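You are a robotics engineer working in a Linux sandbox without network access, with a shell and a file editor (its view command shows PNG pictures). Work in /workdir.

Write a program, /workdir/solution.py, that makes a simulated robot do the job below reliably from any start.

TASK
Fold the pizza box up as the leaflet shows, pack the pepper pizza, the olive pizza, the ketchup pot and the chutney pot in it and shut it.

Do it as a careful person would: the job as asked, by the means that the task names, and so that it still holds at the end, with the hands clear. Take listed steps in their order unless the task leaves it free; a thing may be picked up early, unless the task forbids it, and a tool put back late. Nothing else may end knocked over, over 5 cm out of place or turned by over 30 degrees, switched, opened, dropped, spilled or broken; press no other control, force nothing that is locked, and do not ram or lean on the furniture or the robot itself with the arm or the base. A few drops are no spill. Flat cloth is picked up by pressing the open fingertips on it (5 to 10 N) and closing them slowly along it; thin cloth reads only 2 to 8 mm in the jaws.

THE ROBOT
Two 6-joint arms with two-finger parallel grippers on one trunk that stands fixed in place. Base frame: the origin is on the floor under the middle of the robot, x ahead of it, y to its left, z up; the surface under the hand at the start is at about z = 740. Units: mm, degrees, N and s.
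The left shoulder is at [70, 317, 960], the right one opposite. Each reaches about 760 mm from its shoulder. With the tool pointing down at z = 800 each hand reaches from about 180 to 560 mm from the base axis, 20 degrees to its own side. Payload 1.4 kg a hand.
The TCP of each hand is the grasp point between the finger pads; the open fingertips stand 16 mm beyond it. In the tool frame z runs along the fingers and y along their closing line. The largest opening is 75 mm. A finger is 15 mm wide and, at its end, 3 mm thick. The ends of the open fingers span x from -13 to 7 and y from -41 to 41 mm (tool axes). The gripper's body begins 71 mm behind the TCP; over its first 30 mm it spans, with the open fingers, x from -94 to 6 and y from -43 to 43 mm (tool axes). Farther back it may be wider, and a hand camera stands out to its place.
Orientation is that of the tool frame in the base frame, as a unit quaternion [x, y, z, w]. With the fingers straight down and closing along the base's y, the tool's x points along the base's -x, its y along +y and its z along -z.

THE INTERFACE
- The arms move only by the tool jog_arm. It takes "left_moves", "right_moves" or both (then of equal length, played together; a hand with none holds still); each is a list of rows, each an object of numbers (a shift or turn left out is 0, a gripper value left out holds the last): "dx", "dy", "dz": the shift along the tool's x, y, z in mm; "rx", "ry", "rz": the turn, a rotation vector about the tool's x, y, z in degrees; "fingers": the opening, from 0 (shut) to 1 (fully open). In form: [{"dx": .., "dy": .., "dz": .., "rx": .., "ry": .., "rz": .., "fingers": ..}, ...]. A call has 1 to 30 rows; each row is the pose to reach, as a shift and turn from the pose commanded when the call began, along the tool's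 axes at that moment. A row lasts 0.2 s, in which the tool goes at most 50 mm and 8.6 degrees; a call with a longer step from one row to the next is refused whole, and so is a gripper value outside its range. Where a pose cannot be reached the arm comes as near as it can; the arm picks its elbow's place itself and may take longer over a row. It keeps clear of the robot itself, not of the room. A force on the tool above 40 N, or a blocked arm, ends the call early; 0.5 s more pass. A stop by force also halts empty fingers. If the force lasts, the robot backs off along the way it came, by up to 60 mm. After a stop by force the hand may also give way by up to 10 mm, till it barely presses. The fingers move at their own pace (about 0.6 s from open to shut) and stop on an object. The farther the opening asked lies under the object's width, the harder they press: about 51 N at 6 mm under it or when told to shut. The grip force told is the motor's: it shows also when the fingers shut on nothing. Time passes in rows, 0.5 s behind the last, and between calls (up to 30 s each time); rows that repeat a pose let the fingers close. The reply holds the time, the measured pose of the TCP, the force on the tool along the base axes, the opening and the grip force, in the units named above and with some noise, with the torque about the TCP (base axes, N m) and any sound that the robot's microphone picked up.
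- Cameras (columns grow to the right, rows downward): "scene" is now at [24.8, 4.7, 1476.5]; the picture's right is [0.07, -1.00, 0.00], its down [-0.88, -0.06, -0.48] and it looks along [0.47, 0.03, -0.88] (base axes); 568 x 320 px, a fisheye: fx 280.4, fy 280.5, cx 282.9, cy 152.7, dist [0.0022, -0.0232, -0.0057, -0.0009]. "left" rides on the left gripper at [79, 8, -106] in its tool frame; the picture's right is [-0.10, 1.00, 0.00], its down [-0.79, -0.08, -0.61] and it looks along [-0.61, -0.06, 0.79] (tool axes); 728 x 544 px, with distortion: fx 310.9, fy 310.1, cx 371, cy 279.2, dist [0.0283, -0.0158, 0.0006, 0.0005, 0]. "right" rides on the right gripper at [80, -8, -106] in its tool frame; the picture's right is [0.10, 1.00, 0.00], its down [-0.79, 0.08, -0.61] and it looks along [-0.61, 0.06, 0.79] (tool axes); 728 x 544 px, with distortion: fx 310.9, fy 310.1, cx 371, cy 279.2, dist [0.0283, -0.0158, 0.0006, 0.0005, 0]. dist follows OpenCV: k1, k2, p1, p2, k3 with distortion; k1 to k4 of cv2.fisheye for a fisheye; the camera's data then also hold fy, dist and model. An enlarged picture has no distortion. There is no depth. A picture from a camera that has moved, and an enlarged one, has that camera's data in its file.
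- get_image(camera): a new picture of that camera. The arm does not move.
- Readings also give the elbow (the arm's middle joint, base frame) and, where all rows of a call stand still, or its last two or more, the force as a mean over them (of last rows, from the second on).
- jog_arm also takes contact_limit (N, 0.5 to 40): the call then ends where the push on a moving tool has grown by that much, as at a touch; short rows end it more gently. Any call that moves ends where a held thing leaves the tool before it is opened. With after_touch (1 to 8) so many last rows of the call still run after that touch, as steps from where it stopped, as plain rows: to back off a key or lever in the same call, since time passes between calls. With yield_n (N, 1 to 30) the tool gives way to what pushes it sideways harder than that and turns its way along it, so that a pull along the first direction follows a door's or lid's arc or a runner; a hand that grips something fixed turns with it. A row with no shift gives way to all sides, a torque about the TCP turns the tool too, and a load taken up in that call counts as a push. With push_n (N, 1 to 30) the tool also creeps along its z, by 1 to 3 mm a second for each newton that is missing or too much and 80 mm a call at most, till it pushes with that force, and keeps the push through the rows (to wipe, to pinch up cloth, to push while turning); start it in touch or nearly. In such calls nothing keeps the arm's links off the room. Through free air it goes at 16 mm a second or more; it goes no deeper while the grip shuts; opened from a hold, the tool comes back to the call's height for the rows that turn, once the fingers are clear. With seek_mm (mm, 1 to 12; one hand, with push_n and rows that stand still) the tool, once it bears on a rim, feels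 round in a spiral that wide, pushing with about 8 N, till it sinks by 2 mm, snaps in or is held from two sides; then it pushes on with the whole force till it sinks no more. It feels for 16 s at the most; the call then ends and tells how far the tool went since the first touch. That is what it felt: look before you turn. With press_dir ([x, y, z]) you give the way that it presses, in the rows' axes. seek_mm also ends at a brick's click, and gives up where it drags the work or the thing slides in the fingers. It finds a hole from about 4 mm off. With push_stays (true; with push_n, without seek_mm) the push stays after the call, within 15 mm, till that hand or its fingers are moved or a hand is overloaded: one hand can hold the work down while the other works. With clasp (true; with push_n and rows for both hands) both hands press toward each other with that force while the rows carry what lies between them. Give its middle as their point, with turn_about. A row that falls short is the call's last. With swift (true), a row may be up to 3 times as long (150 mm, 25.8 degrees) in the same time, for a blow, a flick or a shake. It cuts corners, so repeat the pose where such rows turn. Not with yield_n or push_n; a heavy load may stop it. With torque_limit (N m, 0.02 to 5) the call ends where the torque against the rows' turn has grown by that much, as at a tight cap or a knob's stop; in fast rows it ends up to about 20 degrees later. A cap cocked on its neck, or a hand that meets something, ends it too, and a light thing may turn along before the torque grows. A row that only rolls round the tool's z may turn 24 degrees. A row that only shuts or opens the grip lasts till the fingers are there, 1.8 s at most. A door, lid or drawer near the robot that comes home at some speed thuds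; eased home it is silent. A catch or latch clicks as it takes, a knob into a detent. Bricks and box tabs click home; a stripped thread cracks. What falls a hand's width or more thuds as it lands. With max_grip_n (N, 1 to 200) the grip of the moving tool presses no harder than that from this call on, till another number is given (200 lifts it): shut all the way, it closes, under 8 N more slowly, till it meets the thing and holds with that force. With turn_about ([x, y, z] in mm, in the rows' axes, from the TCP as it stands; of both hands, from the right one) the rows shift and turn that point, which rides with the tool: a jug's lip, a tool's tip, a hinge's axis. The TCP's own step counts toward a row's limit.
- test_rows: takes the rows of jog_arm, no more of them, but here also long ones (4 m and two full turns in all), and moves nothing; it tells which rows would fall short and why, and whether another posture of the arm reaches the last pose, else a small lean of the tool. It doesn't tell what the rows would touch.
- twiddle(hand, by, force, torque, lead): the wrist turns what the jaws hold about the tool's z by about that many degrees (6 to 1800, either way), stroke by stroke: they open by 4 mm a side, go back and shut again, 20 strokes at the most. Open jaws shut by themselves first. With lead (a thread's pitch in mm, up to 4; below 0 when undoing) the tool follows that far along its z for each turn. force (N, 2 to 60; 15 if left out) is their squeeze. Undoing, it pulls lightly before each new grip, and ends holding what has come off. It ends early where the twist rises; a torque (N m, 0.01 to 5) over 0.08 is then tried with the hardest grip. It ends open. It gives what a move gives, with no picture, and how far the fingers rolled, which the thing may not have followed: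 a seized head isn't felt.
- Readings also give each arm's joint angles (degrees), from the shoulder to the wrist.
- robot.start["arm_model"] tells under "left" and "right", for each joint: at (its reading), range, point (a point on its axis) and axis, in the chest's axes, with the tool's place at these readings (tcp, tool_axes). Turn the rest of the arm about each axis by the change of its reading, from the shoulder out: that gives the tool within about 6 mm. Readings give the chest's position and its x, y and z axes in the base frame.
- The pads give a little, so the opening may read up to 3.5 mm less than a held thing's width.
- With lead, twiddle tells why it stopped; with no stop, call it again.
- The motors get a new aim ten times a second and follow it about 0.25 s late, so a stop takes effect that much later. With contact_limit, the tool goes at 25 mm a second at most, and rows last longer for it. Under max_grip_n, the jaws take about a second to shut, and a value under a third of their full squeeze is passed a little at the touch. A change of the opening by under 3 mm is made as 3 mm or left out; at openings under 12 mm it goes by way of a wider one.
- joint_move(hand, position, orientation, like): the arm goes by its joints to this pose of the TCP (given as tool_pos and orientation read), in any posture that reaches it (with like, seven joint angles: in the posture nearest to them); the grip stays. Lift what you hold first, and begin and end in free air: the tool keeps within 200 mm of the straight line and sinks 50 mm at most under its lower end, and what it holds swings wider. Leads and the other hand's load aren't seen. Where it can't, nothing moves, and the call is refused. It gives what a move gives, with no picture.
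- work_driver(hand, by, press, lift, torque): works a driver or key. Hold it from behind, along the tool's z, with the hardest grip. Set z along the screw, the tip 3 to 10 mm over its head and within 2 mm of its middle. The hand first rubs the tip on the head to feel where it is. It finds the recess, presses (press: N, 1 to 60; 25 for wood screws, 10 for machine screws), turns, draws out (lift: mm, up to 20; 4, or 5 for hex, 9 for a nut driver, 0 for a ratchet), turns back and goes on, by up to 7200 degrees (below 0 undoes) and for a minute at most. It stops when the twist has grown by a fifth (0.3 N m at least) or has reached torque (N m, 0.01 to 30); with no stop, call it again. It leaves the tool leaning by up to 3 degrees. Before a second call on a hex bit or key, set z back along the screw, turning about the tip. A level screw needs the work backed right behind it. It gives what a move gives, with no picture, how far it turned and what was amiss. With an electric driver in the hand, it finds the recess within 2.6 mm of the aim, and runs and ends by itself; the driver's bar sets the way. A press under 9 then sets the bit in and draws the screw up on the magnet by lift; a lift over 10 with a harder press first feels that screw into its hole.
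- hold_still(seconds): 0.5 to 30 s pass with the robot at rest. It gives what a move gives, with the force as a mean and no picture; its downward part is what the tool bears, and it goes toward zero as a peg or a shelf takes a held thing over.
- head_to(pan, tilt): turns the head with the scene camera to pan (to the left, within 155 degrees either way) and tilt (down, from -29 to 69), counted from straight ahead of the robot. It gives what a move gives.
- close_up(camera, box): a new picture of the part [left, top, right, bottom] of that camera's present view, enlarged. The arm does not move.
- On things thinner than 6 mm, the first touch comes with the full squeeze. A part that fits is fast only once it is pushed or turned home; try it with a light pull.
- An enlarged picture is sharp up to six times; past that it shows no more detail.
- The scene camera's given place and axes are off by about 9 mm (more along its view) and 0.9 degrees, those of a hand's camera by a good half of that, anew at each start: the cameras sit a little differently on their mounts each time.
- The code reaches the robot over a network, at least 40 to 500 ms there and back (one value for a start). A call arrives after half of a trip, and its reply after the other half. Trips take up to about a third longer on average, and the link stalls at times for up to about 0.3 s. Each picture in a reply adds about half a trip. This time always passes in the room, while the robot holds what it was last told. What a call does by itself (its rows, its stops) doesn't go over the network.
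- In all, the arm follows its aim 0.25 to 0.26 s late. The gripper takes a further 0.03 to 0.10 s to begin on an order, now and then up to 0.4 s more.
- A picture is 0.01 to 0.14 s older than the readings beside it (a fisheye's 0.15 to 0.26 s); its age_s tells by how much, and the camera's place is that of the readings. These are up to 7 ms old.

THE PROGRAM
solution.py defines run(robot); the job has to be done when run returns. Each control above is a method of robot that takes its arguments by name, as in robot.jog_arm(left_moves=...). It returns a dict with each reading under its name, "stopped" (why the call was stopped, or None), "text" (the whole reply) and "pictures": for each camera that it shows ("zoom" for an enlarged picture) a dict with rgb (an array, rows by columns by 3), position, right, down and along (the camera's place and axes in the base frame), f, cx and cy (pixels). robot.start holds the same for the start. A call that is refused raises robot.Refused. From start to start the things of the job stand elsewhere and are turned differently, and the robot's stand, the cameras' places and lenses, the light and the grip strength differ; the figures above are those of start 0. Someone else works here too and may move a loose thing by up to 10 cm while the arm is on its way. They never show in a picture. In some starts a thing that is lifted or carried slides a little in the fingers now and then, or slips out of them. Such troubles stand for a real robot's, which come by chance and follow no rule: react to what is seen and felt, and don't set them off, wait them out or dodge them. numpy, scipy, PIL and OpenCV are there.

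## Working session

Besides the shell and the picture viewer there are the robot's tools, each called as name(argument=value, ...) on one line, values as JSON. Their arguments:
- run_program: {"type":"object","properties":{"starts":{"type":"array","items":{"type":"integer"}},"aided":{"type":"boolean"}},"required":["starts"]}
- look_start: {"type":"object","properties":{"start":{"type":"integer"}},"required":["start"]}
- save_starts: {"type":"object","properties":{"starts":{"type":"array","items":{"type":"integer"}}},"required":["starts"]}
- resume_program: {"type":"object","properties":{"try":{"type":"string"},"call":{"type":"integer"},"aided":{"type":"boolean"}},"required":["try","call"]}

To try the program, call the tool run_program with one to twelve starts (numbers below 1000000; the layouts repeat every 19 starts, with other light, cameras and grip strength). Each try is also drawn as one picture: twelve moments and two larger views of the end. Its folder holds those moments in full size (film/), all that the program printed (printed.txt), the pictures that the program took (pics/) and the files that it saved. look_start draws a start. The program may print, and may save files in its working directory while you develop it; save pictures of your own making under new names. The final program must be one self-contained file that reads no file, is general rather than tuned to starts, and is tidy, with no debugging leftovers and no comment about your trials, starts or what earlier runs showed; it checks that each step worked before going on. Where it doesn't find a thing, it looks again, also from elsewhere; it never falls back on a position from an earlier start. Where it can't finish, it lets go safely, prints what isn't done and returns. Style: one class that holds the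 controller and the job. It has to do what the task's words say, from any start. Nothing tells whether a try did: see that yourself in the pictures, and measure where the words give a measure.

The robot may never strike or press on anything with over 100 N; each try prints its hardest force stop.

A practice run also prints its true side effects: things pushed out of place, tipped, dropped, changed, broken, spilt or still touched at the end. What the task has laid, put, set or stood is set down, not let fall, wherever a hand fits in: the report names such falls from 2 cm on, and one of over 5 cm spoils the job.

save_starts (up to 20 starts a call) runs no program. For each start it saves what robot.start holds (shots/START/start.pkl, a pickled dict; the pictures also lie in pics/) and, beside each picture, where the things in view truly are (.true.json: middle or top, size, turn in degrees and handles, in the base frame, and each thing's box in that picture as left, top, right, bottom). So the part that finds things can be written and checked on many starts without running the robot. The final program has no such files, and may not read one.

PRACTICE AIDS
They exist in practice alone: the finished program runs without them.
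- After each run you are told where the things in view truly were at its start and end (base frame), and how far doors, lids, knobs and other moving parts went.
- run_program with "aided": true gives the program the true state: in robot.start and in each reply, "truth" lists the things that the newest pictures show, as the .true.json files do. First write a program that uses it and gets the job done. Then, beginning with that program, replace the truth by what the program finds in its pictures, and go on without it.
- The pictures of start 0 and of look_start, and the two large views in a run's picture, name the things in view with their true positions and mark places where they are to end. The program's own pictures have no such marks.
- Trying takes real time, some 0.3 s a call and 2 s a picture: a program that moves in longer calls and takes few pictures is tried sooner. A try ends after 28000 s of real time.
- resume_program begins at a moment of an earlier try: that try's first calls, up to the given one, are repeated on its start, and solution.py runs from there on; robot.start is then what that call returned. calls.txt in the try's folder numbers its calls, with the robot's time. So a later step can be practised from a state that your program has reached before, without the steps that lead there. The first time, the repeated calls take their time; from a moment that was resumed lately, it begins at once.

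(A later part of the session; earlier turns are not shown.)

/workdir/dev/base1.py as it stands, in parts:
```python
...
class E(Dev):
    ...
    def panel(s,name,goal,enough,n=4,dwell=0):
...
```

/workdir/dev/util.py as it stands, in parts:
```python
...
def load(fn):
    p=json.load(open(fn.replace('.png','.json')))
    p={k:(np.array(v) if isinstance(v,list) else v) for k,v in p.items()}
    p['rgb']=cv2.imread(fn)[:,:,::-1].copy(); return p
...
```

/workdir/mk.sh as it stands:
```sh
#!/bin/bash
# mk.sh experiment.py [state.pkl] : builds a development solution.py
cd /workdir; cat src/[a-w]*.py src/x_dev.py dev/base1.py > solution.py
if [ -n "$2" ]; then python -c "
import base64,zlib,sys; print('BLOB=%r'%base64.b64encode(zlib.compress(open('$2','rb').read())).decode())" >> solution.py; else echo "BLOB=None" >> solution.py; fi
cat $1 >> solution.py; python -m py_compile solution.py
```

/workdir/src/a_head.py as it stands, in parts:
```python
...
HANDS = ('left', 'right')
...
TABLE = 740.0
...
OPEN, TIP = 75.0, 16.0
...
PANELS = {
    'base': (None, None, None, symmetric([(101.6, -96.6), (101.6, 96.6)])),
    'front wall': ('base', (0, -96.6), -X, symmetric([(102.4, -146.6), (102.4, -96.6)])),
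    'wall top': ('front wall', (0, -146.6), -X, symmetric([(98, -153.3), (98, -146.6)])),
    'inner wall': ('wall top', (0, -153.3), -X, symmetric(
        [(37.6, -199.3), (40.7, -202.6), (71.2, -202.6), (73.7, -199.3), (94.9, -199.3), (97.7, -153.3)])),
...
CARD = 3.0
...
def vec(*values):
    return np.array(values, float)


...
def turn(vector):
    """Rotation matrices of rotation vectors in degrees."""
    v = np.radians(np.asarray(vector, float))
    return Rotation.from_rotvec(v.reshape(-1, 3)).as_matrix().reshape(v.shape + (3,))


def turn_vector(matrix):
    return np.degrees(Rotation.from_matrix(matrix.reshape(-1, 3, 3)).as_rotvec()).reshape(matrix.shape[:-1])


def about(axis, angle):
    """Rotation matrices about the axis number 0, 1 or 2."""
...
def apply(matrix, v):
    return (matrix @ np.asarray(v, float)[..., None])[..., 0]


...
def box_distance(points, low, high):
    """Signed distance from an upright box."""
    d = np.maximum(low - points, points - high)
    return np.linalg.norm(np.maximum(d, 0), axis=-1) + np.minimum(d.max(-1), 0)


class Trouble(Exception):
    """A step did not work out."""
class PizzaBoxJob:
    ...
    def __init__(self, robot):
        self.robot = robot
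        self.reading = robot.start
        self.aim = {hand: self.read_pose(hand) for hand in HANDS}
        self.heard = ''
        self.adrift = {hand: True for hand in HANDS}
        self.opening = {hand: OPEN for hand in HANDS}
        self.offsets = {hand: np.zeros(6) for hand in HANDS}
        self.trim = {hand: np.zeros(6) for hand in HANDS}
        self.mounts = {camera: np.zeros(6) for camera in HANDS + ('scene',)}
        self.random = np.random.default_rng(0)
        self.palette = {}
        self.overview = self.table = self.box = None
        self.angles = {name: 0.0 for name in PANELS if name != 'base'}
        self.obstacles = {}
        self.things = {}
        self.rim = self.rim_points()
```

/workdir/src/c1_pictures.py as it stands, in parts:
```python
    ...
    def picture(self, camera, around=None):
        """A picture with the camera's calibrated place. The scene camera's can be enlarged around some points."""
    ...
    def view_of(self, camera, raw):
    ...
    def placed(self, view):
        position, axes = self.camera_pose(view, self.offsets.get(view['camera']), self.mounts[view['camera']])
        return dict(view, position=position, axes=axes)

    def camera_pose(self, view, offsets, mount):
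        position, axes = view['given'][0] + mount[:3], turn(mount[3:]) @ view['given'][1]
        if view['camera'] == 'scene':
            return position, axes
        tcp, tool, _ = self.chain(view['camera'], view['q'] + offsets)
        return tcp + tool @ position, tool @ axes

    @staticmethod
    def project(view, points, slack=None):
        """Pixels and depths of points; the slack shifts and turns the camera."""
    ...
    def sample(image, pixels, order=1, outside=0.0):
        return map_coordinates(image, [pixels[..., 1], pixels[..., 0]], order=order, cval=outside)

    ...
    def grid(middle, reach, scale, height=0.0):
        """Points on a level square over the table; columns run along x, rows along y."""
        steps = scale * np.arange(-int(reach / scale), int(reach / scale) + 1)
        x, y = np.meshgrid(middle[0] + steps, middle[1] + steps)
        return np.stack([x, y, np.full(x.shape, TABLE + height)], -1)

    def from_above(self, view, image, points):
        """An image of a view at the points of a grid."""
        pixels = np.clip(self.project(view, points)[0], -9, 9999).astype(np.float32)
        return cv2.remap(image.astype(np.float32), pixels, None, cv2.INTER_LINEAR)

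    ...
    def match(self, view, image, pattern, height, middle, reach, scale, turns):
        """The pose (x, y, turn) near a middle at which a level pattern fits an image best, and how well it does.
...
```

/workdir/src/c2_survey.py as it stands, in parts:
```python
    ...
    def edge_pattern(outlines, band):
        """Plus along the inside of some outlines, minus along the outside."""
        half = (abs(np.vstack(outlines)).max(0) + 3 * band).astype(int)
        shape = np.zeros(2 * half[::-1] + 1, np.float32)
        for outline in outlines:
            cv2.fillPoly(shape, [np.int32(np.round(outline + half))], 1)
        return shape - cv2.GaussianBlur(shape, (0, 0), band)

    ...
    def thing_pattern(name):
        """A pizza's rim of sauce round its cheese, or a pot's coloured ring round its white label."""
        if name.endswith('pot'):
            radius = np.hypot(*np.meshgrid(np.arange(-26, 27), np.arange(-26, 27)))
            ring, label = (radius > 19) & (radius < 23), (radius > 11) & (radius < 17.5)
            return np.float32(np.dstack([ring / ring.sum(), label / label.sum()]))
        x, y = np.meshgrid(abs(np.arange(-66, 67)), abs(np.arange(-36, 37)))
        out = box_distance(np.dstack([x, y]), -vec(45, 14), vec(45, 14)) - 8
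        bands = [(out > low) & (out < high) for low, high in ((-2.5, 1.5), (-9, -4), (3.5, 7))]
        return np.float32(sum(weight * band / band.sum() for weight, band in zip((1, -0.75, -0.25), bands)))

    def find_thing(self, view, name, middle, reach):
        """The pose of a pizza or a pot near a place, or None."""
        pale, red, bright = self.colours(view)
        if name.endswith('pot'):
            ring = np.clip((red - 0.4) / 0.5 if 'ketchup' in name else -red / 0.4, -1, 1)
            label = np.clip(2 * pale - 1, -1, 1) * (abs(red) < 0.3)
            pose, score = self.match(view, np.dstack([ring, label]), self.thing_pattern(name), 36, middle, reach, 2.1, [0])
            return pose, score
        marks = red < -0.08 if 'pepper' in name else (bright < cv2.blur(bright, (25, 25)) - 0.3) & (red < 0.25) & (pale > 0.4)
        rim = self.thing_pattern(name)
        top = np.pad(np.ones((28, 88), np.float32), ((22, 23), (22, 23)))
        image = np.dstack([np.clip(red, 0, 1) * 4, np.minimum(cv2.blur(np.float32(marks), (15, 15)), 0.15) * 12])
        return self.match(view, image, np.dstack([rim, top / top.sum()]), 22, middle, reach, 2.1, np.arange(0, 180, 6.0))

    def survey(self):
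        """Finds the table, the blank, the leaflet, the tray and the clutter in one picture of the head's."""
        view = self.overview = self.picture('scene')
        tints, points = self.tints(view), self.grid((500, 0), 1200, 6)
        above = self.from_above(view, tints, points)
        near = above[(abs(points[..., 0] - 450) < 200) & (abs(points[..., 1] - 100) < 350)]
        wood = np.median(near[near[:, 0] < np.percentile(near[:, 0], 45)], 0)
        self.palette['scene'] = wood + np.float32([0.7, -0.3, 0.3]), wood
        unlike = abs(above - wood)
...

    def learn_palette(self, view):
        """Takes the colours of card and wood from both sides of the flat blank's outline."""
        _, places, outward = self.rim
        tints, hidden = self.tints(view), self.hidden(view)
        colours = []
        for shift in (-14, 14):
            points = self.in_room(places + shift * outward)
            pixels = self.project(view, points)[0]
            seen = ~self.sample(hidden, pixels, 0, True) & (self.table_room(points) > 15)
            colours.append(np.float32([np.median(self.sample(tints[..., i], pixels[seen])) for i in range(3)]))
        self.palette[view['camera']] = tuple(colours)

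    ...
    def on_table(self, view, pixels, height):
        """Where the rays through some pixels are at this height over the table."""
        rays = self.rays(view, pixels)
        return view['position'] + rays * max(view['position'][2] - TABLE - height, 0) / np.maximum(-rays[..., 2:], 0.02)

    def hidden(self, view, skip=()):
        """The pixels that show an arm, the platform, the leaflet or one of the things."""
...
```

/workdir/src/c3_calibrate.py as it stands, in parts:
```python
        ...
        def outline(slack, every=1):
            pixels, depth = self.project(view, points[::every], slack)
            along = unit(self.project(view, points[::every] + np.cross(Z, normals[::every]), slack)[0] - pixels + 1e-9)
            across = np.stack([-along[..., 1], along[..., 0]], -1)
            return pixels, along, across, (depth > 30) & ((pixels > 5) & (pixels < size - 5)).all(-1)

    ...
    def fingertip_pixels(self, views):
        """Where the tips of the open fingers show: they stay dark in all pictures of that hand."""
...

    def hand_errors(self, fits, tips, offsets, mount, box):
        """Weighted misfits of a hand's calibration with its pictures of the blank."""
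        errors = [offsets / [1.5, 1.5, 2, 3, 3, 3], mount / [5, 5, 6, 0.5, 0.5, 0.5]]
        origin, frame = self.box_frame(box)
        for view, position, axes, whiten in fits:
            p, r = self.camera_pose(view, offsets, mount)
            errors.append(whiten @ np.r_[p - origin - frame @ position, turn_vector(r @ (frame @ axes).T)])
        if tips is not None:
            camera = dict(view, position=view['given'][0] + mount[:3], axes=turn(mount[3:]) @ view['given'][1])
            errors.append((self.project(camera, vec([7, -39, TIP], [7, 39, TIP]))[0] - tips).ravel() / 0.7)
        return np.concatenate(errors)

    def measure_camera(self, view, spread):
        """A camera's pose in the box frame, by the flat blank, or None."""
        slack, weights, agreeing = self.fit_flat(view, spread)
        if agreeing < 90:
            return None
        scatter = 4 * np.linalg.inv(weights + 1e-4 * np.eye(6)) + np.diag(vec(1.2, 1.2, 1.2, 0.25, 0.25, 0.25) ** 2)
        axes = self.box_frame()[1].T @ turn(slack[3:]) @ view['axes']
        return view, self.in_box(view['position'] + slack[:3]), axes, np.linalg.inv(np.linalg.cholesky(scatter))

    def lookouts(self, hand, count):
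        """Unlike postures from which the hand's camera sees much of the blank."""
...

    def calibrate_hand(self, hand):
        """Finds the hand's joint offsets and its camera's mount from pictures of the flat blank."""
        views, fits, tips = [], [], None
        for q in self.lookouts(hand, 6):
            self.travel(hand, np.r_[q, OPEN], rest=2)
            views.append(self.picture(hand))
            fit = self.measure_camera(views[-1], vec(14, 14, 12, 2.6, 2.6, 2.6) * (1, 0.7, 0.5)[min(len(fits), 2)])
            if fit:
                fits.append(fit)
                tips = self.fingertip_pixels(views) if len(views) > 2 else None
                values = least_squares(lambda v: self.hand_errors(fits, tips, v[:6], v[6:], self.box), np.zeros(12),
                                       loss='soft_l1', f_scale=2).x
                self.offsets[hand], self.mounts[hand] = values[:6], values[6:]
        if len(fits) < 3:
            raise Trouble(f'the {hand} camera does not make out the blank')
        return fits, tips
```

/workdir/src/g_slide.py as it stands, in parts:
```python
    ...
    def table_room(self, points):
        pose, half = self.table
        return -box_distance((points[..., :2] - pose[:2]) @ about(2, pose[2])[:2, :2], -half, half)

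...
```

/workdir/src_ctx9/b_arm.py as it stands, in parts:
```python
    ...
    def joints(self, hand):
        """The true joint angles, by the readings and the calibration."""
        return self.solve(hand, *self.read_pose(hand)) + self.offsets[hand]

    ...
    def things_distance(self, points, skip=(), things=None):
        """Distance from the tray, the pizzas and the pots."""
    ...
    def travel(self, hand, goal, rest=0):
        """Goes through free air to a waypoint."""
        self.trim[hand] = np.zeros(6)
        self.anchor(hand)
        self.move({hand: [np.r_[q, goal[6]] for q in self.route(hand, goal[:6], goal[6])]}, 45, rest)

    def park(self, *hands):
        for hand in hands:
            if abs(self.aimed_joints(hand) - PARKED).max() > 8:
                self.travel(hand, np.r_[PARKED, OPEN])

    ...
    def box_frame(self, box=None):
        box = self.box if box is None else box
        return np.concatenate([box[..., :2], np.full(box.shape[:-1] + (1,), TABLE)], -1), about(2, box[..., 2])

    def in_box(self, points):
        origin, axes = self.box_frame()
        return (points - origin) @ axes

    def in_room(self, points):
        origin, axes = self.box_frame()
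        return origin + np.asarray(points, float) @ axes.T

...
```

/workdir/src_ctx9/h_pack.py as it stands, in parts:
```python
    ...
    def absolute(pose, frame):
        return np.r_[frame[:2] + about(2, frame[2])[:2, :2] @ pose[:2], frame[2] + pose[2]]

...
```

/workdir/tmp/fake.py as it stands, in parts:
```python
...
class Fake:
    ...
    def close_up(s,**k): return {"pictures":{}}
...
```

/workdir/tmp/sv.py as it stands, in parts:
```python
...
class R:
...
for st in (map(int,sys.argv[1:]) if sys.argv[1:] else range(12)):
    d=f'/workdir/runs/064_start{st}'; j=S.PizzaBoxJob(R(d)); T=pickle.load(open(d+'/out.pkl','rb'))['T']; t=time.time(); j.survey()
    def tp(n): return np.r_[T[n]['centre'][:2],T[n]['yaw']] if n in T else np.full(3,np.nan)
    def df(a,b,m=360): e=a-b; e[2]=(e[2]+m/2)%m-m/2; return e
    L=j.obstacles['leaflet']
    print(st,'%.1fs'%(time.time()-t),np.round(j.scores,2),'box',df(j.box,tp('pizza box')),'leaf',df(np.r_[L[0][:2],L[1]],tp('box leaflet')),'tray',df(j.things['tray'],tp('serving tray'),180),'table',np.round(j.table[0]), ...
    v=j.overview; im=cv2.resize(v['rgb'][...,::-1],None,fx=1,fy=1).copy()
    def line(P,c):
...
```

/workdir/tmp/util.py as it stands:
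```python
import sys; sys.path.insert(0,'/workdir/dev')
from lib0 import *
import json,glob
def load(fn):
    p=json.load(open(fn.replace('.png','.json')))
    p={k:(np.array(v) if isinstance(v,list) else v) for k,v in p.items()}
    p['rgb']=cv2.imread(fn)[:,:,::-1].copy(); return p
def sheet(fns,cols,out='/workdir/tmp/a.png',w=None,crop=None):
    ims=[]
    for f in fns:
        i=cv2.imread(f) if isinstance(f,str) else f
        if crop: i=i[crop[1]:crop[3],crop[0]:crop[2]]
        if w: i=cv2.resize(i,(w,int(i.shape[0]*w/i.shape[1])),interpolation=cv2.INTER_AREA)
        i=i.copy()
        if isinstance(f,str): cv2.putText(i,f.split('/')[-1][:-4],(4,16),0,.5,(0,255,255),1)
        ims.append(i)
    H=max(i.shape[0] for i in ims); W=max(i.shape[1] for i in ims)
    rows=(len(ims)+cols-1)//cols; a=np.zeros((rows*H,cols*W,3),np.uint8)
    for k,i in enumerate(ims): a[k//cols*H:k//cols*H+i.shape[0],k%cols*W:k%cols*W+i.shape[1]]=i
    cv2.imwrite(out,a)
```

View /workdir/tmp/a.png

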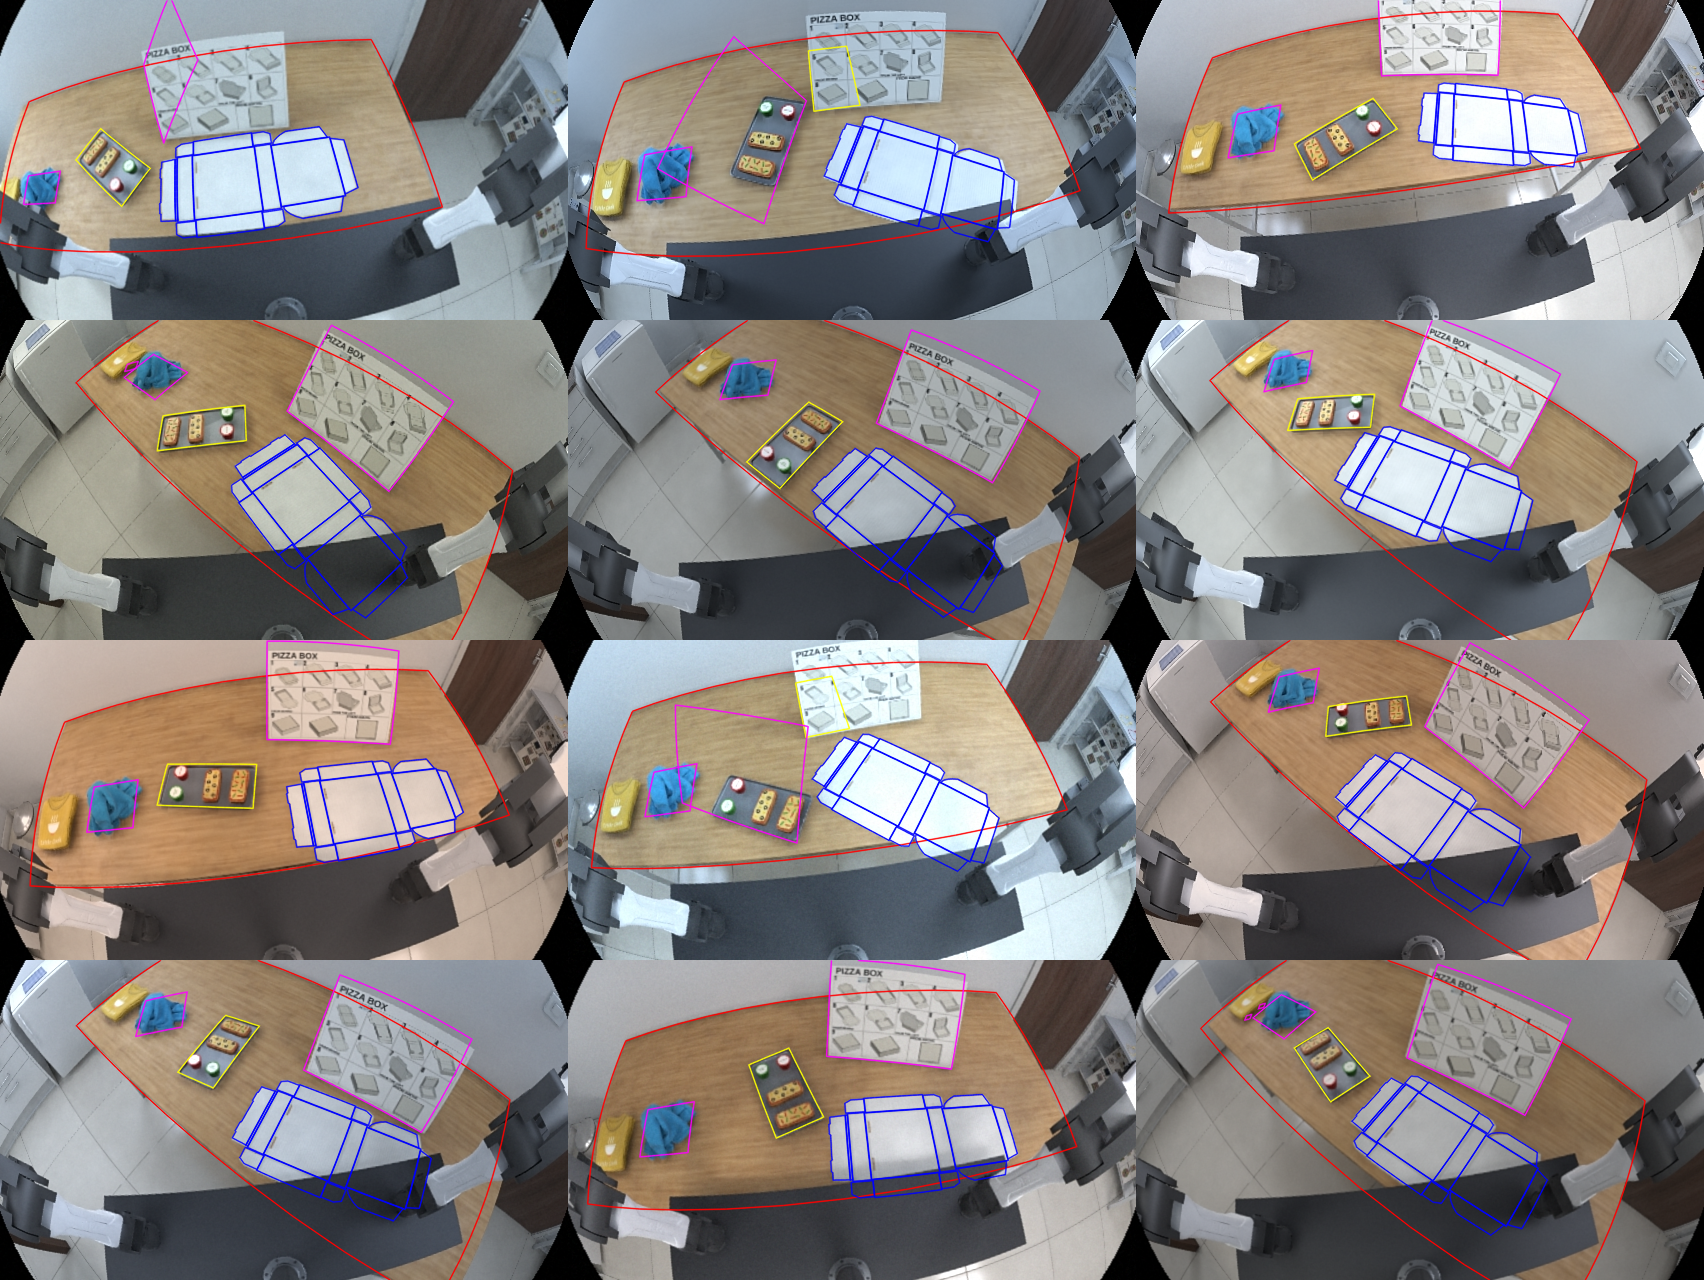

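```bash
cd /workdir; python - <<'E'
p='/workdir/src/c2_survey.py'; s=open(p).read()
i=s.index('    def survey(self):'); j=s.index('    def learn_palette')
s=s[:i]+'''    def card_image(self, view):
        """Plus a half where a view shows what is white or grey, minus a half on wood, and nothing where it is hidden."""
        pale = self.colours(view)[0]
        return (np.clip(pale, 0, 1) - 0.5) * (pale < 1.8) * ~self.hidden(view)

    def find_blank(self):
        """Finds the flat blank, and by it the tilt of the head's camera."""
        view = self.overview = self.picture('scene')
        if 'scene' not in self.palette:
            tints = self.from_above(view, self.tints(view), self.grid((480, 80), 270, 6)).reshape(-1, 3)
            wood = np.median(tints[tints[:, 0] < np.percentile(tints[:, 0], 45)], 0)
            self.palette['scene'] = wood + np.float32([0.7, -0.3, 0.3]), wood
        self.find_table(view)
        pattern = self.edge_pattern([np.array(panel[3]) - [0, 85] for panel in PANELS.values()], 14)
        pose, _ = self.match(view, self.card_image(view), pattern, CARD, (350, -100), 550, 9, np.arange(0, 360, 5.0))
        self.box = self.absolute(vec(0, -85, 0), pose)
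        self.learn_palette(view)
        fit = self.measure_camera(self.picture('scene', self.in_room(self.rim[1] * 1.06)), vec(9, 9, 14, 1, 1, 1))
        if fit is None:
            raise Trouble('the flat blank is not to be seen')
        return fit

    def find_table(self, view):
        points = self.grid((500, 0), 1200, 6)
        unlike = abs(self.from_above(view, self.tints(view), points) - self.palette['scene'][1])
        wooden = cv2.morphologyEx(np.uint8((unlike < [0.28, 0.14, 0.55]).all(-1)), cv2.MORPH_OPEN, np.ones((3, 3)))
        _, labels, sizes, _ = cv2.connectedComponentsWithStats(wooden, connectivity=4)
        large = np.isin(labels, 1 + np.flatnonzero(sizes[1:, 4] > 0.1 * sizes[1:, 4].max()))
        middle, size, yaw = cv2.minAreaRect(np.float32(points[large][:, :2]))
        self.table = vec(*middle, yaw), vec(*size) / 2 - 4

    def find_tray(self, view, middle, reach):
        pale, _, bright = self.colours(view)
        grey = np.clip(pale, 0, 1) * np.clip((-0.2 - bright) / 0.2, 0, 1) * (pale < 2)
        image = (grey - 0.5) * ~self.hidden(view, list(self.things))
        pattern = self.edge_pattern([vec(75, 150) * [[1, 1], [-1, 1], [-1, -1], [1, -1]]], 8)
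        return self.match(view, image, pattern, 10, middle, reach, min(9, 2 + reach / 30), np.arange(0, 180, 6.0))

    def survey(self):
        """Finds the table, the tray, the leaflet and the clutter round the flat blank."""
        view, self.things, self.obstacles = self.placed(self.overview), {}, {}
        self.find_table(view)
        self.things['tray'], score = self.find_tray(view, (550, 150), 550)
        self.scores = [score]
        image = self.card_image(view)
        image *= box_distance(self.in_box(self.on_table(view, self.pixels(view), 0))[..., :2], vec(-153, -204), vec(153, 373)) > 0
        foot = self.edge_pattern([vec([-210, 0], [210, 0], [210, 170], [-210, 170])], 10)
        foot[len(foot) // 2 + 45:] = 0
        foot[len(foot) // 2 + 20:-30, 45:-45] += 0.03
        pose, score = self.match(view, image, foot, 0, (550, -100), 550, 9, np.arange(-170, -10, 5.0))
        origin = self.box_frame(self.absolute(vec(0, 96.5, 0), pose))[0]
        self.obstacles['leaflet'] = origin, pose[2], vec(-215, -96.5, 0), vec(215, 96.5, 265), 36
        self.scores.append(score)
        points = self.grid((500, 0), 900, 6, 20)
        pale = self.from_above(view, self.colours(view)[0], points)
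        gaudy = (abs(pale - 0.6) > 1.25) & (self.table_room(points) > 0) & (self.things_distance(points) > 20) & (points[..., 0] > 230)
        count, labels = cv2.connectedComponents(cv2.morphologyEx(np.uint8(gaudy), cv2.MORPH_OPEN, np.ones((7, 7))))
        for number in range(1, count):
            middle, size, yaw = cv2.minAreaRect(np.float32(points[labels == number][:, :2]))
            self.obstacles[number] = vec(*middle, TABLE), yaw, -vec(*size, 0) / 2, vec(*size, 120) / 2, 0

'''+s[j:]
open(p,'w').write(s)

p='/workdir/src/c3_calibrate.py'; s=open(p).read()
i=s.index('    def hand_errors'); j=s.index('    def measure_camera')
s=s[:i]+'''    def misfits(self, fits, tips, offsets, mount, box):
        """Weighted misfits of a camera's calibration with its pictures of the blank."""
        scene = fits[0][0]['camera'] == 'scene'
        errors = [offsets / [1.5, 1.5, 2, 3, 3, 3], mount / ([7, 7, 10, 0.7, 0.7, 0.7] if scene else [5, 5, 6, 0.5, 0.5, 0.5])]
        origin, frame = self.box_frame(box)
        for view, position, axes, whiten in fits:
            p, r = self.camera_pose(view, offsets, mount)
            errors.append(whiten @ np.r_[p - origin - frame @ position, turn_vector(r @ (frame @ axes).T)])
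        if tips is not None:
            camera = dict(view, position=view['given'][0] + mount[:3], axes=turn(mount[3:]) @ view['given'][1])
            errors.append((self.project(camera, vec([7, -39, TIP], [7, 39, TIP]))[0] - tips).ravel() / 0.7)
        return np.concatenate(errors)

    def adjust(self, fits, tips):
        """Sets the blank's pose, the joint offsets and the cameras' mounts so that they agree with the pictures."""
        def errors(values):
            return np.concatenate([self.misfits(fits[camera], tips.get(camera), part[:6], part[6:], values[:3])
                                   for camera, part in zip(fits, values[3:].reshape(-1, 12))])

        start = np.concatenate([self.box] + [np.r_[self.offsets[camera], self.mounts[camera]] for camera in fits])
        values = least_squares(errors, start, loss='soft_l1', f_scale=2, ftol=1e-4).x
        self.box = values[:3]
        for camera, part in zip(fits, values[3:].reshape(-1, 12)):
            self.offsets[camera], self.mounts[camera] = part[:6], part[6:]

'''+s[j:]
i=s.index('    def calibrate_hand')
s=s[:i]+'''    def calibrate(self):
        """Finds the blank, and from pictures of it the errors of all cameras and of both arms' joints."""
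        fits, tips = {'scene': [self.find_blank()]}, {}
        self.adjust(fits, tips)
        self.survey()
        for hand in ('right', 'left'):
            views = []
            for q in self.lookouts(hand, 6):
                self.travel(hand, np.r_[q, OPEN], rest=2)
                views.append(self.picture(hand))
                fit = self.measure_camera(views[-1], vec(14, 14, 12, 2.6, 2.6, 2.6) * (1, 0.7, 0.5)[min(len(fits.get(hand, ())), 2)])
                if fit:
                    fits.setdefault(hand, []).append(fit)
                    tips[hand] = self.fingertip_pixels(views) if len(views) > 2 else None
                    self.adjust(fits, tips)
            self.park(hand)
            if len(fits.get(hand, ())) < 3:
                raise Trouble(f'the {hand} camera does not make out the blank')
            self.learn_palette(*[self.placed(fit[0]) for fit in fits[hand]])
        self.survey()
        return fits, tips
'''
open(p,'w').write(s)

p='/workdir/src/c2_survey.py'; s=open(p).read()
i=s.index('    def learn_palette'); j=s.index('    @staticmethod\n    def pixels')
s=s[:i]+'''    def learn_palette(self, *views):
        """Takes a camera's colours of card and wood from both sides of the flat blank's outline."""
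        _, places, outward = self.rim
        points = self.in_room(places + vec(-14, 14)[:, None, None] * outward)
        colours = []
        for view in views:
            tints = np.where(self.hidden(view)[..., None], np.nan, self.tints(view))
            pixels = self.project(view, points[:, self.table_room(points[1]) > 15])[0]
            colours.append(np.dstack([self.sample(tints[..., i], pixels, 0, np.nan) for i in range(3)]))
        self.palette[view['camera']] = np.nanmedian(np.concatenate(colours, 1), 1)

'''+s[j:]
open(p,'w').write(s)
p='/workdir/src/a_head.py'; s=open(p).read()
s=s.replace("self.offsets = {hand: np.zeros(6) for hand in HANDS}","self.offsets = {camera: np.zeros(6) for camera in HANDS + ('scene',)}")
open(p,'w').write(s)
p='/workdir/src/c1_pictures.py'; s=open(p).read()
s=s.replace("self.offsets.get(view['camera'])","self.offsets[view['camera']]")
open(p,'w').write(s)
p='/workdir/tmp/sv.py'; s=open(p).read()
s=s.replace("ims=[]\n","    def close_up(s,**k): return {'pictures':{'zoom':load(s.d+'/pics/014_zoom.png')}}\nims=[]\n")
s=s.replace("j.survey()","f=j.find_blank(); j.adjust({'scene':[f]},{}); e0=j.box-np.r_[T['pizza box']['centre'][:2],T['pizza box']['yaw']%360]; j.box=j.box-e0; o,a=j.box_frame(); j.mounts['scene']=np.r_[o+a@f[1]-f[0]['given'][0],S.turn_vector(a@f[2]@f[0]['given'][1].T)]; j.survey(); z=j.view_of('scene',load(d+'/pics/015_zoom.png')); it={n:j.find_thing(z,n,j.things['tray'],170) for n in S.PLACES}")
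s=s.replace("'box',df(j.box,tp('pizza box'))","'box',e0")
s=s.replace("    v=j.overview;","    print('      ',*[f'{n[:4]} {df(p,tp(n),180)[:2+n.endswith(\"a\")]} {sc:.2f}' for n,(p,sc) in it.items()])\n    v=j.placed(j.overview);")
s=s.replace("np.round(j.scores,2)","np.round(np.array(j.scores)*100)")
open(p,'w').write(s)
E
./mk.sh dev/nil.py; cd tmp; python sv.py
```

```text
Traceback (most recent call last):
  File "/workdir/tmp/sv.py", line 13, in <module>
    d=f'/workdir/runs/064_start{st}'; j=S.PizzaBoxJob(R(d)); T=pickle.load(open(d+'/out.pkl','rb'))['T']; t=time.time(); f=j.find_blank(); j.adjust({'scene':[f]},{}); e0=j.box-np.r_[T['pizza box']['centre'][:2],T['pizza box']['yaw']%360]; j.box=j.box-e0; o,a=j.box_frame(); j.mounts['scene']=np.r_[o+a@f[1]-f[0]['given'][0],S.turn_vector(a@f[2]@f[0]['given'][1].T)]; j.survey(); z=j.view_of('scene',load(d+'/pics/015_zoom.png')); it={n:j.find_thing(z,n,j.things['tray'],170) for n in S.PLACES}
                                                                                                                           ~~~~~~~~~~~~^^
  File "/workdir/solution.py", line 637, in find_blank
    raise Trouble('the flat blank is not to be seen')
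solution.Trouble: the flat blank is not to be seen
```

```bash
cd /workdir/tmp; sed -i 's/^ims=\[\]/ff=S.PizzaBoxJob.fit_flat\ndef f2(s,v,sp):\n    r=ff(s,v,sp); print("agree",r[2],r[0],end=" "); return r\nS.PizzaBoxJob.fit_flat=f2\nims=[]/' sv.py; python sv.py 2>&1 | grep -v "^    d=" | cut -c1-220 | head; python -c "
import json;print(json.load(open('../runs/064_start0/pics/014_zoom.json')))"
```

```text
agree 0 [0. 0. 0. 0. 0. 0.] Traceback (most recent call last):
  File "/workdir/tmp/sv.py", line 17, in <module>
                                                                                                                           ~~~~~~~~~~~~^^
  File "/workdir/solution.py", line 637, in find_blank
    raise Trouble('the flat blank is not to be seen')
solution.Trouble: the flat blank is not to be seen
{'position': [23.8, -9.7, 1476.1], 'right': [-0.1375, -0.9905, 0.0], 'down': [-0.8739, 0.1213, -0.4708], 'along': [0.4663, -0.0647, -0.8823], 'f': 640.0, 'cx': 405.2, 'cy': 201.4, 'age_s': 0.199}
```

```bash
cd /workdir/tmp; sed -i 's/print("agree",r\[2\],r\[0\],end=" ")/print("agree",r[2],r[0],s.box,s.palette,end=" ")/' sv.py; python sv.py 2>&1 | grep -v "^    d=" | cut -c1-320 | head -3; sed -i 's/,s.box,s.palette,end/,end/' sv.py
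```

```text
agree 0 [0. 0. 0. 0. 0. 0.] [  62.8 -354.   181.5] {'scene': array([[ 0.1, -0.1,  5.2],
       [ 0.1, -0.1,  5.1]], dtype=float32)} Traceback (most recent call last):
  File "/workdir/tmp/sv.py", line 17, in <module>
```

```bash
cd /workdir; sed -i 's/self.grid((480, 80), 270, 6)/self.grid((600, 0), 380, 6)/; s/np.percentile(tints\[:, 0\], 45)/np.percentile(tints[:, 0], 30)/' src/c2_survey.py; ./mk.sh dev/nil.py; cd tmp; python sv.py 2>&1 | grep -v "^    d=" | sed 's/\[nan nan nan\]/-/g' | cut -c1-220
```

```text
agree 390 [-6.1 -2.  11.3  0.1 -0.1  0.4] 0 0.8s [23. 29.] box [ 9.2 -9.4  0.1] leaf - tray [ 4.  -2.  -0.7] table [575. 342.  90.] [854. 425.] 2
       pepp [ -88.  -204.1  -89.3] 0.63 oliv [-1.4 -6.9 -0.9] 0.59 ketc [-0.3 -6.1] 0.30 chut [-42.1  -6. ] 0.63
agree 346 [  9.4   3.9 -20.9  -0.4  -0.3   0.1] 1 0.8s [30. 28.] box [-6.1  0.7 -0.5] leaf - tray - table [572.  65.   1.] [431. 918.] 3
       pepp [-5.1 -1.8 -0.2] 0.76 oliv [-3.9 -0.5  0. ] 0.88 ketc [-3.7 -0.3] 0.73 chut [-4.8  0.1] 0.86
agree 455 [ 4.  -3.2 -3.1  0.1  0.1  0.3] 2 0.8s [29. 33.] box [13.1  4.   0.2] leaf - tray - table [656.  15.   0.] [459. 931.] 3
       pepp [-3.4 -5.1 -0.1] 0.84 oliv [-3.9 -4.4 -0.8] 0.92 ketc [-3.2 -3.4] 0.82 chut [-4.  -3.8] 0.92
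agree 296 [ 7.7  5.  -8.3 -0.5  0.   0.5] 3 0.8s [20. 31.] box [-10.7 -10.4  -1.3] leaf - tray - table [675. -29.  45.] [903. 396.] 3
       pepp [  24.9 -199.1   44.1] 0.60 oliv [-4.5 -3.9 -0.1] 0.65 ketc [-4.  -3.3] 0.77 chut [-5.1 -3. ] 0.91
agree 285 [-5.6  4.6 12.5 -0.2 -0.1  0.1] 4 0.8s [23. 30.] box [  2.7 -14.7   0.7] leaf - tray [ 0.  -2.   0.3] table [ 665. -108.   45.] [857. 398.] 3
       pepp [-4.4 -1.5 -0.1] 0.70 oliv [-4.6 -2.3 -0.8] 0.80 ketc [-4.6 -3.1] 0.70 chut [-3.1 -2.6] 0.92
agree 406 [-1.2 11.5 10.7 -0.5  0.1 -0.2] 5 0.7s [21. 31.] box [  3.3 -15.   -0.3] leaf - tray - table [718.   8.  45.] [909. 401.] 3
       pepp [   2.9 -203.7   41.4] 0.66 oliv [-1.8 -5.3 -1. ] 0.73 ketc [-1.2 -3.1] 0.64 chut [-2.3 -3.2] 0.77
agree 412 [-13.9   3.4   5.4   0.   -0.8   0.2] 6 0.7s [24. 30.] box [ 6.5 11.5  1.8] leaf - tray - table [600.   5.  90.] [908. 400.] 3
       pepp [ 1.8 -3.2 -0.8] 0.76 oliv [ 1.6 -4.2 -1.2] 0.84 ketc [ 1.7 -5.9] 0.84 chut [ 2.5 -4.5] 0.93
agree 406 [ 0.4  9.2  4.  -0.5  0.   0. ] 7 0.8s [32. 36.] box [-5.2  2.7  0.5] leaf - tray - table [626.  51.  90.] [911. 428.] 3
       pepp [ 61.5 208.4 -15.2] 0.72 oliv [-0.5 -2.9 -1.2] 0.84 ketc [-1.2 -4.3] 0.67 chut [ 0.2 -4.2] 0.79
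agree 326 [12.1  5.9 -5.8 -0.3  0.3 -0.1] 8 0.8s [20. 30.] box [  8.6 -15.5  -0.5] leaf [5.4 0.4 0.5] tray - table [683. -24.  45.] [912. 403.] 3
       pepp [-1.1  1.   1.1] 0.83 oliv [-1.5  1.1 -0.2] 0.87 ketc [-3.1  0.9] 0.79 chut [-3.4  0.2] 0.90
agree 308 [ 12.4   4.4 -13.   -0.2   0.1  -0.1] 9 0.8s [19. 30.] box [ 7.3 -4.9 -0.2] leaf [6.7 3.9 0.8] tray - table [665. -42.  45.] [881. 401.] 3
       pepp [ 78.2 226.7  81.7] 0.63 oliv [-4.1 -0.5  0.3] 0.75 ketc [-5.  -2.5] 0.47 chut [-4.  -2.1] 0.87
agree 279 [ 4.4  4.3 -1.9 -0.2  0.1  0.1] 10 0.8s [28. 29.] box [10.9  3.1 -0.6] leaf [  88.2 -198.8   74.8] tray [0.  3.  0.8] table [549.  70.   0.] [402. 917.] 3
       pepp [-4.9 -0.1  1. ] 0.73 oliv [-4.   0.6  0.3] 0.83 ketc [-2.5  1.6] 0.81 chut [-3.7  1.7] 0.90
agree 308 [ 12.9   5.  -18.2  -0.3  -0.    0.1] 11 0.8s [20. 30.] box [5.4 2.9 0.3] leaf - tray - table [686. -18.  45.] [912. 399.] 3
       pepp [-167.  -144.5   72.2] 0.60 oliv [-4.8 -1.4  0.7] 0.65 ketc [-3.1 -1.1] 0.59 chut [-2.9 -0.2] 0.88
```

```bash
cd /workdir/tmp; python sv.py 0 1 2 7 10 3 >/dev/null 2>&1
```

```text
(no output)
```

View /workdir/tmp/a.png

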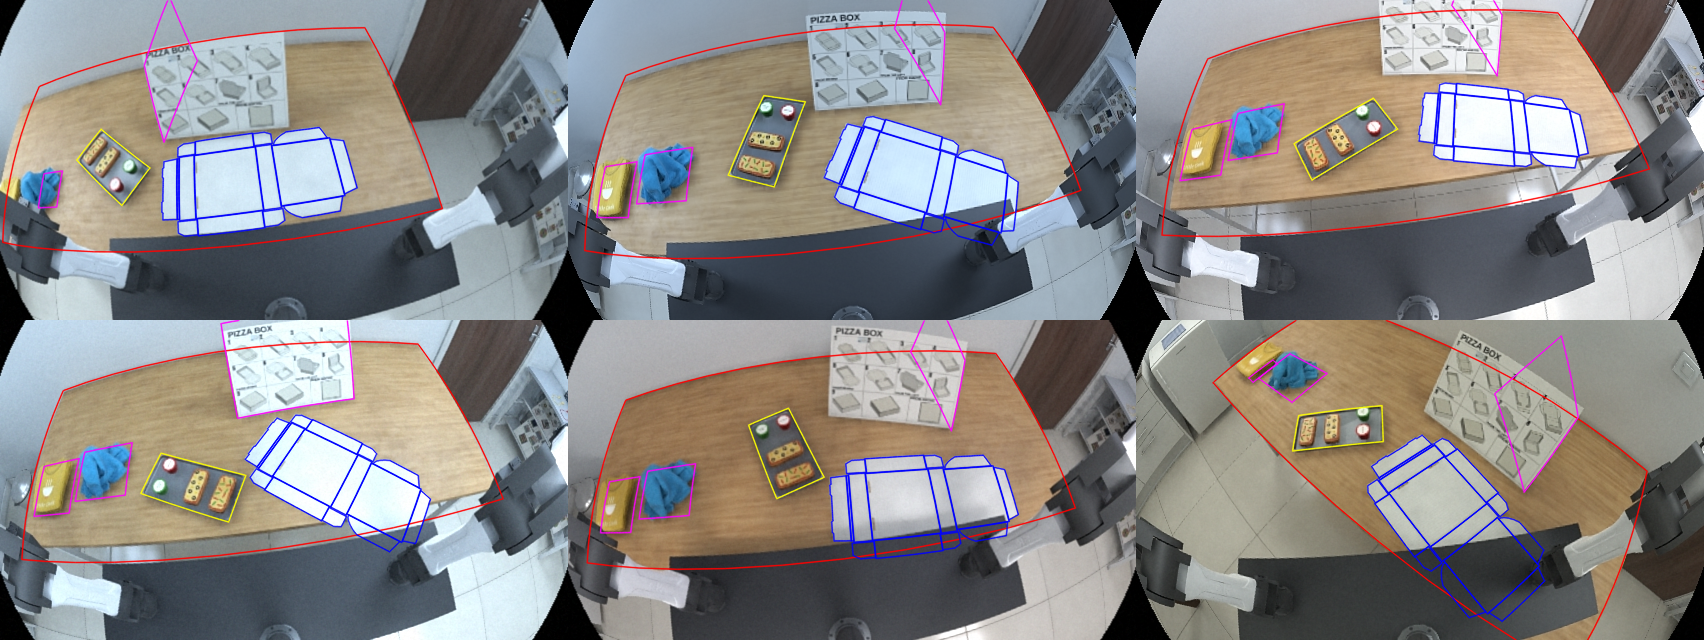

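```bash
cd /workdir; python - <<'E'
p='/workdir/src/c2_survey.py'; s=open(p).read()
s=s.replace('''        middle, size, yaw = cv2.minAreaRect(np.float32(points[large][:, :2]))
        self.table = vec(*middle, yaw), vec(*size) / 2 - 4
''','''        yaws = np.arange(-180, 0, 0.5)
        low, high = np.percentile(points[large][::5] @ about(2, yaws)[:, :, :2], (0.4, 99.6), axis=1)
        best = np.argmin((high - low)[:, 1])
        self.table = np.r_[apply(about(2, yaws[best])[:2, :2], low[best] + high[best]) / 2, yaws[best]], (high - low)[best] / 2
''')
s=s.replace("np.arange(-170, -10, 5.0))","self.table[0][2] + np.arange(-35, 36, 5.0))")
i=s.index('    def find_thing'); j=s.index('    def card_image')
s=s[:i]+'''    def find_thing(self, view, name, middle, reach):
        """The pose of a pizza or a pot near a place, or None."""
        pale, red, bright = self.colours(view)
        pale, pattern = np.clip(pale, 0, 1), self.thing_pattern(name)
        if name.endswith('pot'):
            ring = np.clip((red - 0.35) / 0.4 if 'ketchup' in name else -red / 0.3, -1, 1)
            image = np.dstack([ring, (2 * pale - 1) * (abs(red) < 0.3)])
            return self.match(view, image, pattern, 33, middle, reach, 2.1, [0])
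        toppings = red < -0.08 if 'pepper' in name else (bright < cv2.blur(bright, (25, 25)) - 0.3) & (red < 0.25) & (pale > 0.4)
        top = 1.5 * np.minimum(cv2.blur(np.float32(toppings), (15, 15)) / 0.12, 1) - 2 * cv2.erode(pale, np.ones((7, 7)))
        return self.match(view, np.dstack([4 * np.clip(red, 0, 1), top]), pattern, 19, middle, reach, 2.1, np.arange(0, 180, 6.0))

'''+s[j:]
s=s.replace('''        bands = [(out > low) & (out < high) for low, high in ((-2.5, 1.5), (-9, -4), (3.5, 7))]
        return np.float32(sum(weight * band / band.sum() for weight, band in zip((1, -0.75, -0.25), bands)))
''','''        bands = [(out > low) & (out < high) for low, high in ((-2.5, 1.5), (-9, -4), (3.5, 7), (-99, -6))]
        sauce, cheese, beyond, top = (band / band.sum() for band in bands)
        return np.float32(np.dstack([sauce - 0.75 * cheese - 0.25 * beyond, top]))
''')
open(p,'w').write(s)
E
./mk.sh dev/nil.py; cd tmp; sed -i 's/^S.PizzaBoxJob.fit_flat=f2//' sv.py; python sv.py 2>&1 | grep -v "^    d=" | sed 's/\[nan nan nan\]/-/g; s/box \[[^]]*\]//' | cut -c1-220
```

```text
0 0.8s [23. 27.]  leaf - tray [ 4.  -2.  -0.7] table [564. 348. -93.] [857. 402.] 2
       pepp [ 0.9 -5.3 -0.2] 0.57 oliv [ 0.7 -4.8 -0.9] 0.58 ketc [ 1.1 -4. ] 0.39 chut [ 1.3 -3.2] 0.69
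1 0.8s [30. 27.]  leaf - tray - table [573.  63. -90.] [913. 415.] 3
       pepp [-3.7 -0.4 -0.2] 0.72 oliv [-1.8  0.2  0. ] 0.84 ketc [-1.6  0.4] 0.75 chut [-2.   1.5] 0.87
2 0.8s [29. 32.]  leaf - tray - table [659.   3. -90.] [909. 453.] 3
       pepp [-1.3 -4.4 -0.1] 0.81 oliv [-1.8 -3.7 -0.8] 0.89 ketc [-1.1 -2.7] 0.84 chut [-1.2 -3.1] 0.94
3 0.8s [20. 31.]  leaf - tray - table [ 682.  -20. -134.] [884. 394.] 3
       pepp [-1.7 -3.8 -0.6] 0.56 oliv [-2.4 -3.2 -0.1] 0.55 ketc [-1.2 -2.6] 0.85 chut [-2.3 -2.3] 0.94
4 0.8s [23. 30.]  leaf - tray [ 0.  -2.   0.3] table [ 679.  -98. -134.] [831. 394.] 3
       pepp [-1.6 -1.5 -0.1] 0.66 oliv [-2.5 -1.6 -0.8] 0.75 ketc [-2.5 -2.4] 0.81 chut [-1.7 -1.9] 0.94
5 0.8s [21. 31.]  leaf - tray - table [ 717.   11. -134.] [898. 396.] 3
       pepp [ 1.5 -4.2 -0.3] 0.60 oliv [ 1.  -3.9 -1. ] 0.63 ketc [ 1.6 -2.4] 0.71 chut [ 1.2 -3.2] 0.81
6 0.8s [24. 29.]  leaf - tray - table [605.   3. -90.] [903. 399.] 3
       pepp [ 3.2 -3.2 -0.8] 0.73 oliv [ 3.  -3.5 -1.2] 0.81 ketc [ 3.8 -4.5] 0.86 chut [ 4.6 -3.8] 0.95
7 0.8s [32. 36.]  leaf - tray - table [626.  49. -90.] [903. 426.] 3
       pepp [ 1.3 -1.6 -0.8] 0.71 oliv [ 0.9 -1.5 -1.2] 0.81 ketc [ 0.9 -2.9] 0.69 chut [ 2.3 -2.8] 0.80
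8 0.8s [20. 30.]  leaf [5.4 0.4 0.5] tray - table [ 692.  -19. -134.] [895. 398.] 3
       pepp [1.7 1.  1.1] 0.79 oliv [ 1.3  1.8 -0.2] 0.83 ketc [0.4 1.6] 0.83 chut [0.1 0.9] 0.93
9 0.8s [19. 30.]  leaf [6.2 3.3 0.2] tray - table [ 672.  -34. -134.] [864. 398.] 3
       pepp [-0.2 -0.8  0.1] 0.61 oliv [-1.3 -0.5  0.3] 0.70 ketc [-2.2 -1.8] 0.56 chut [-1.9 -2.1] 0.91
10 0.8s [28. 28.]  leaf [5.8 3.5 0.5] tray [0.  3.  0.8] table [557.  72. -90.] [912. 393.] 3
       pepp [-2.8 -0.1  0.1] 0.69 oliv [-1.9  1.3  0.3] 0.79 ketc [0.3 2.3] 0.84 chut [-0.9  3.1] 0.92
11 0.8s [20. 30.]  leaf - tray - table [ 694.   -8. -134.] [889. 396.] 3
       pepp [-1.8  0.4  0.2] 0.52 oliv [-2.  -0.7  0.7] 0.55 ketc [-1.  -0.4] 0.68 chut [-0.8  0.5] 0.92
```

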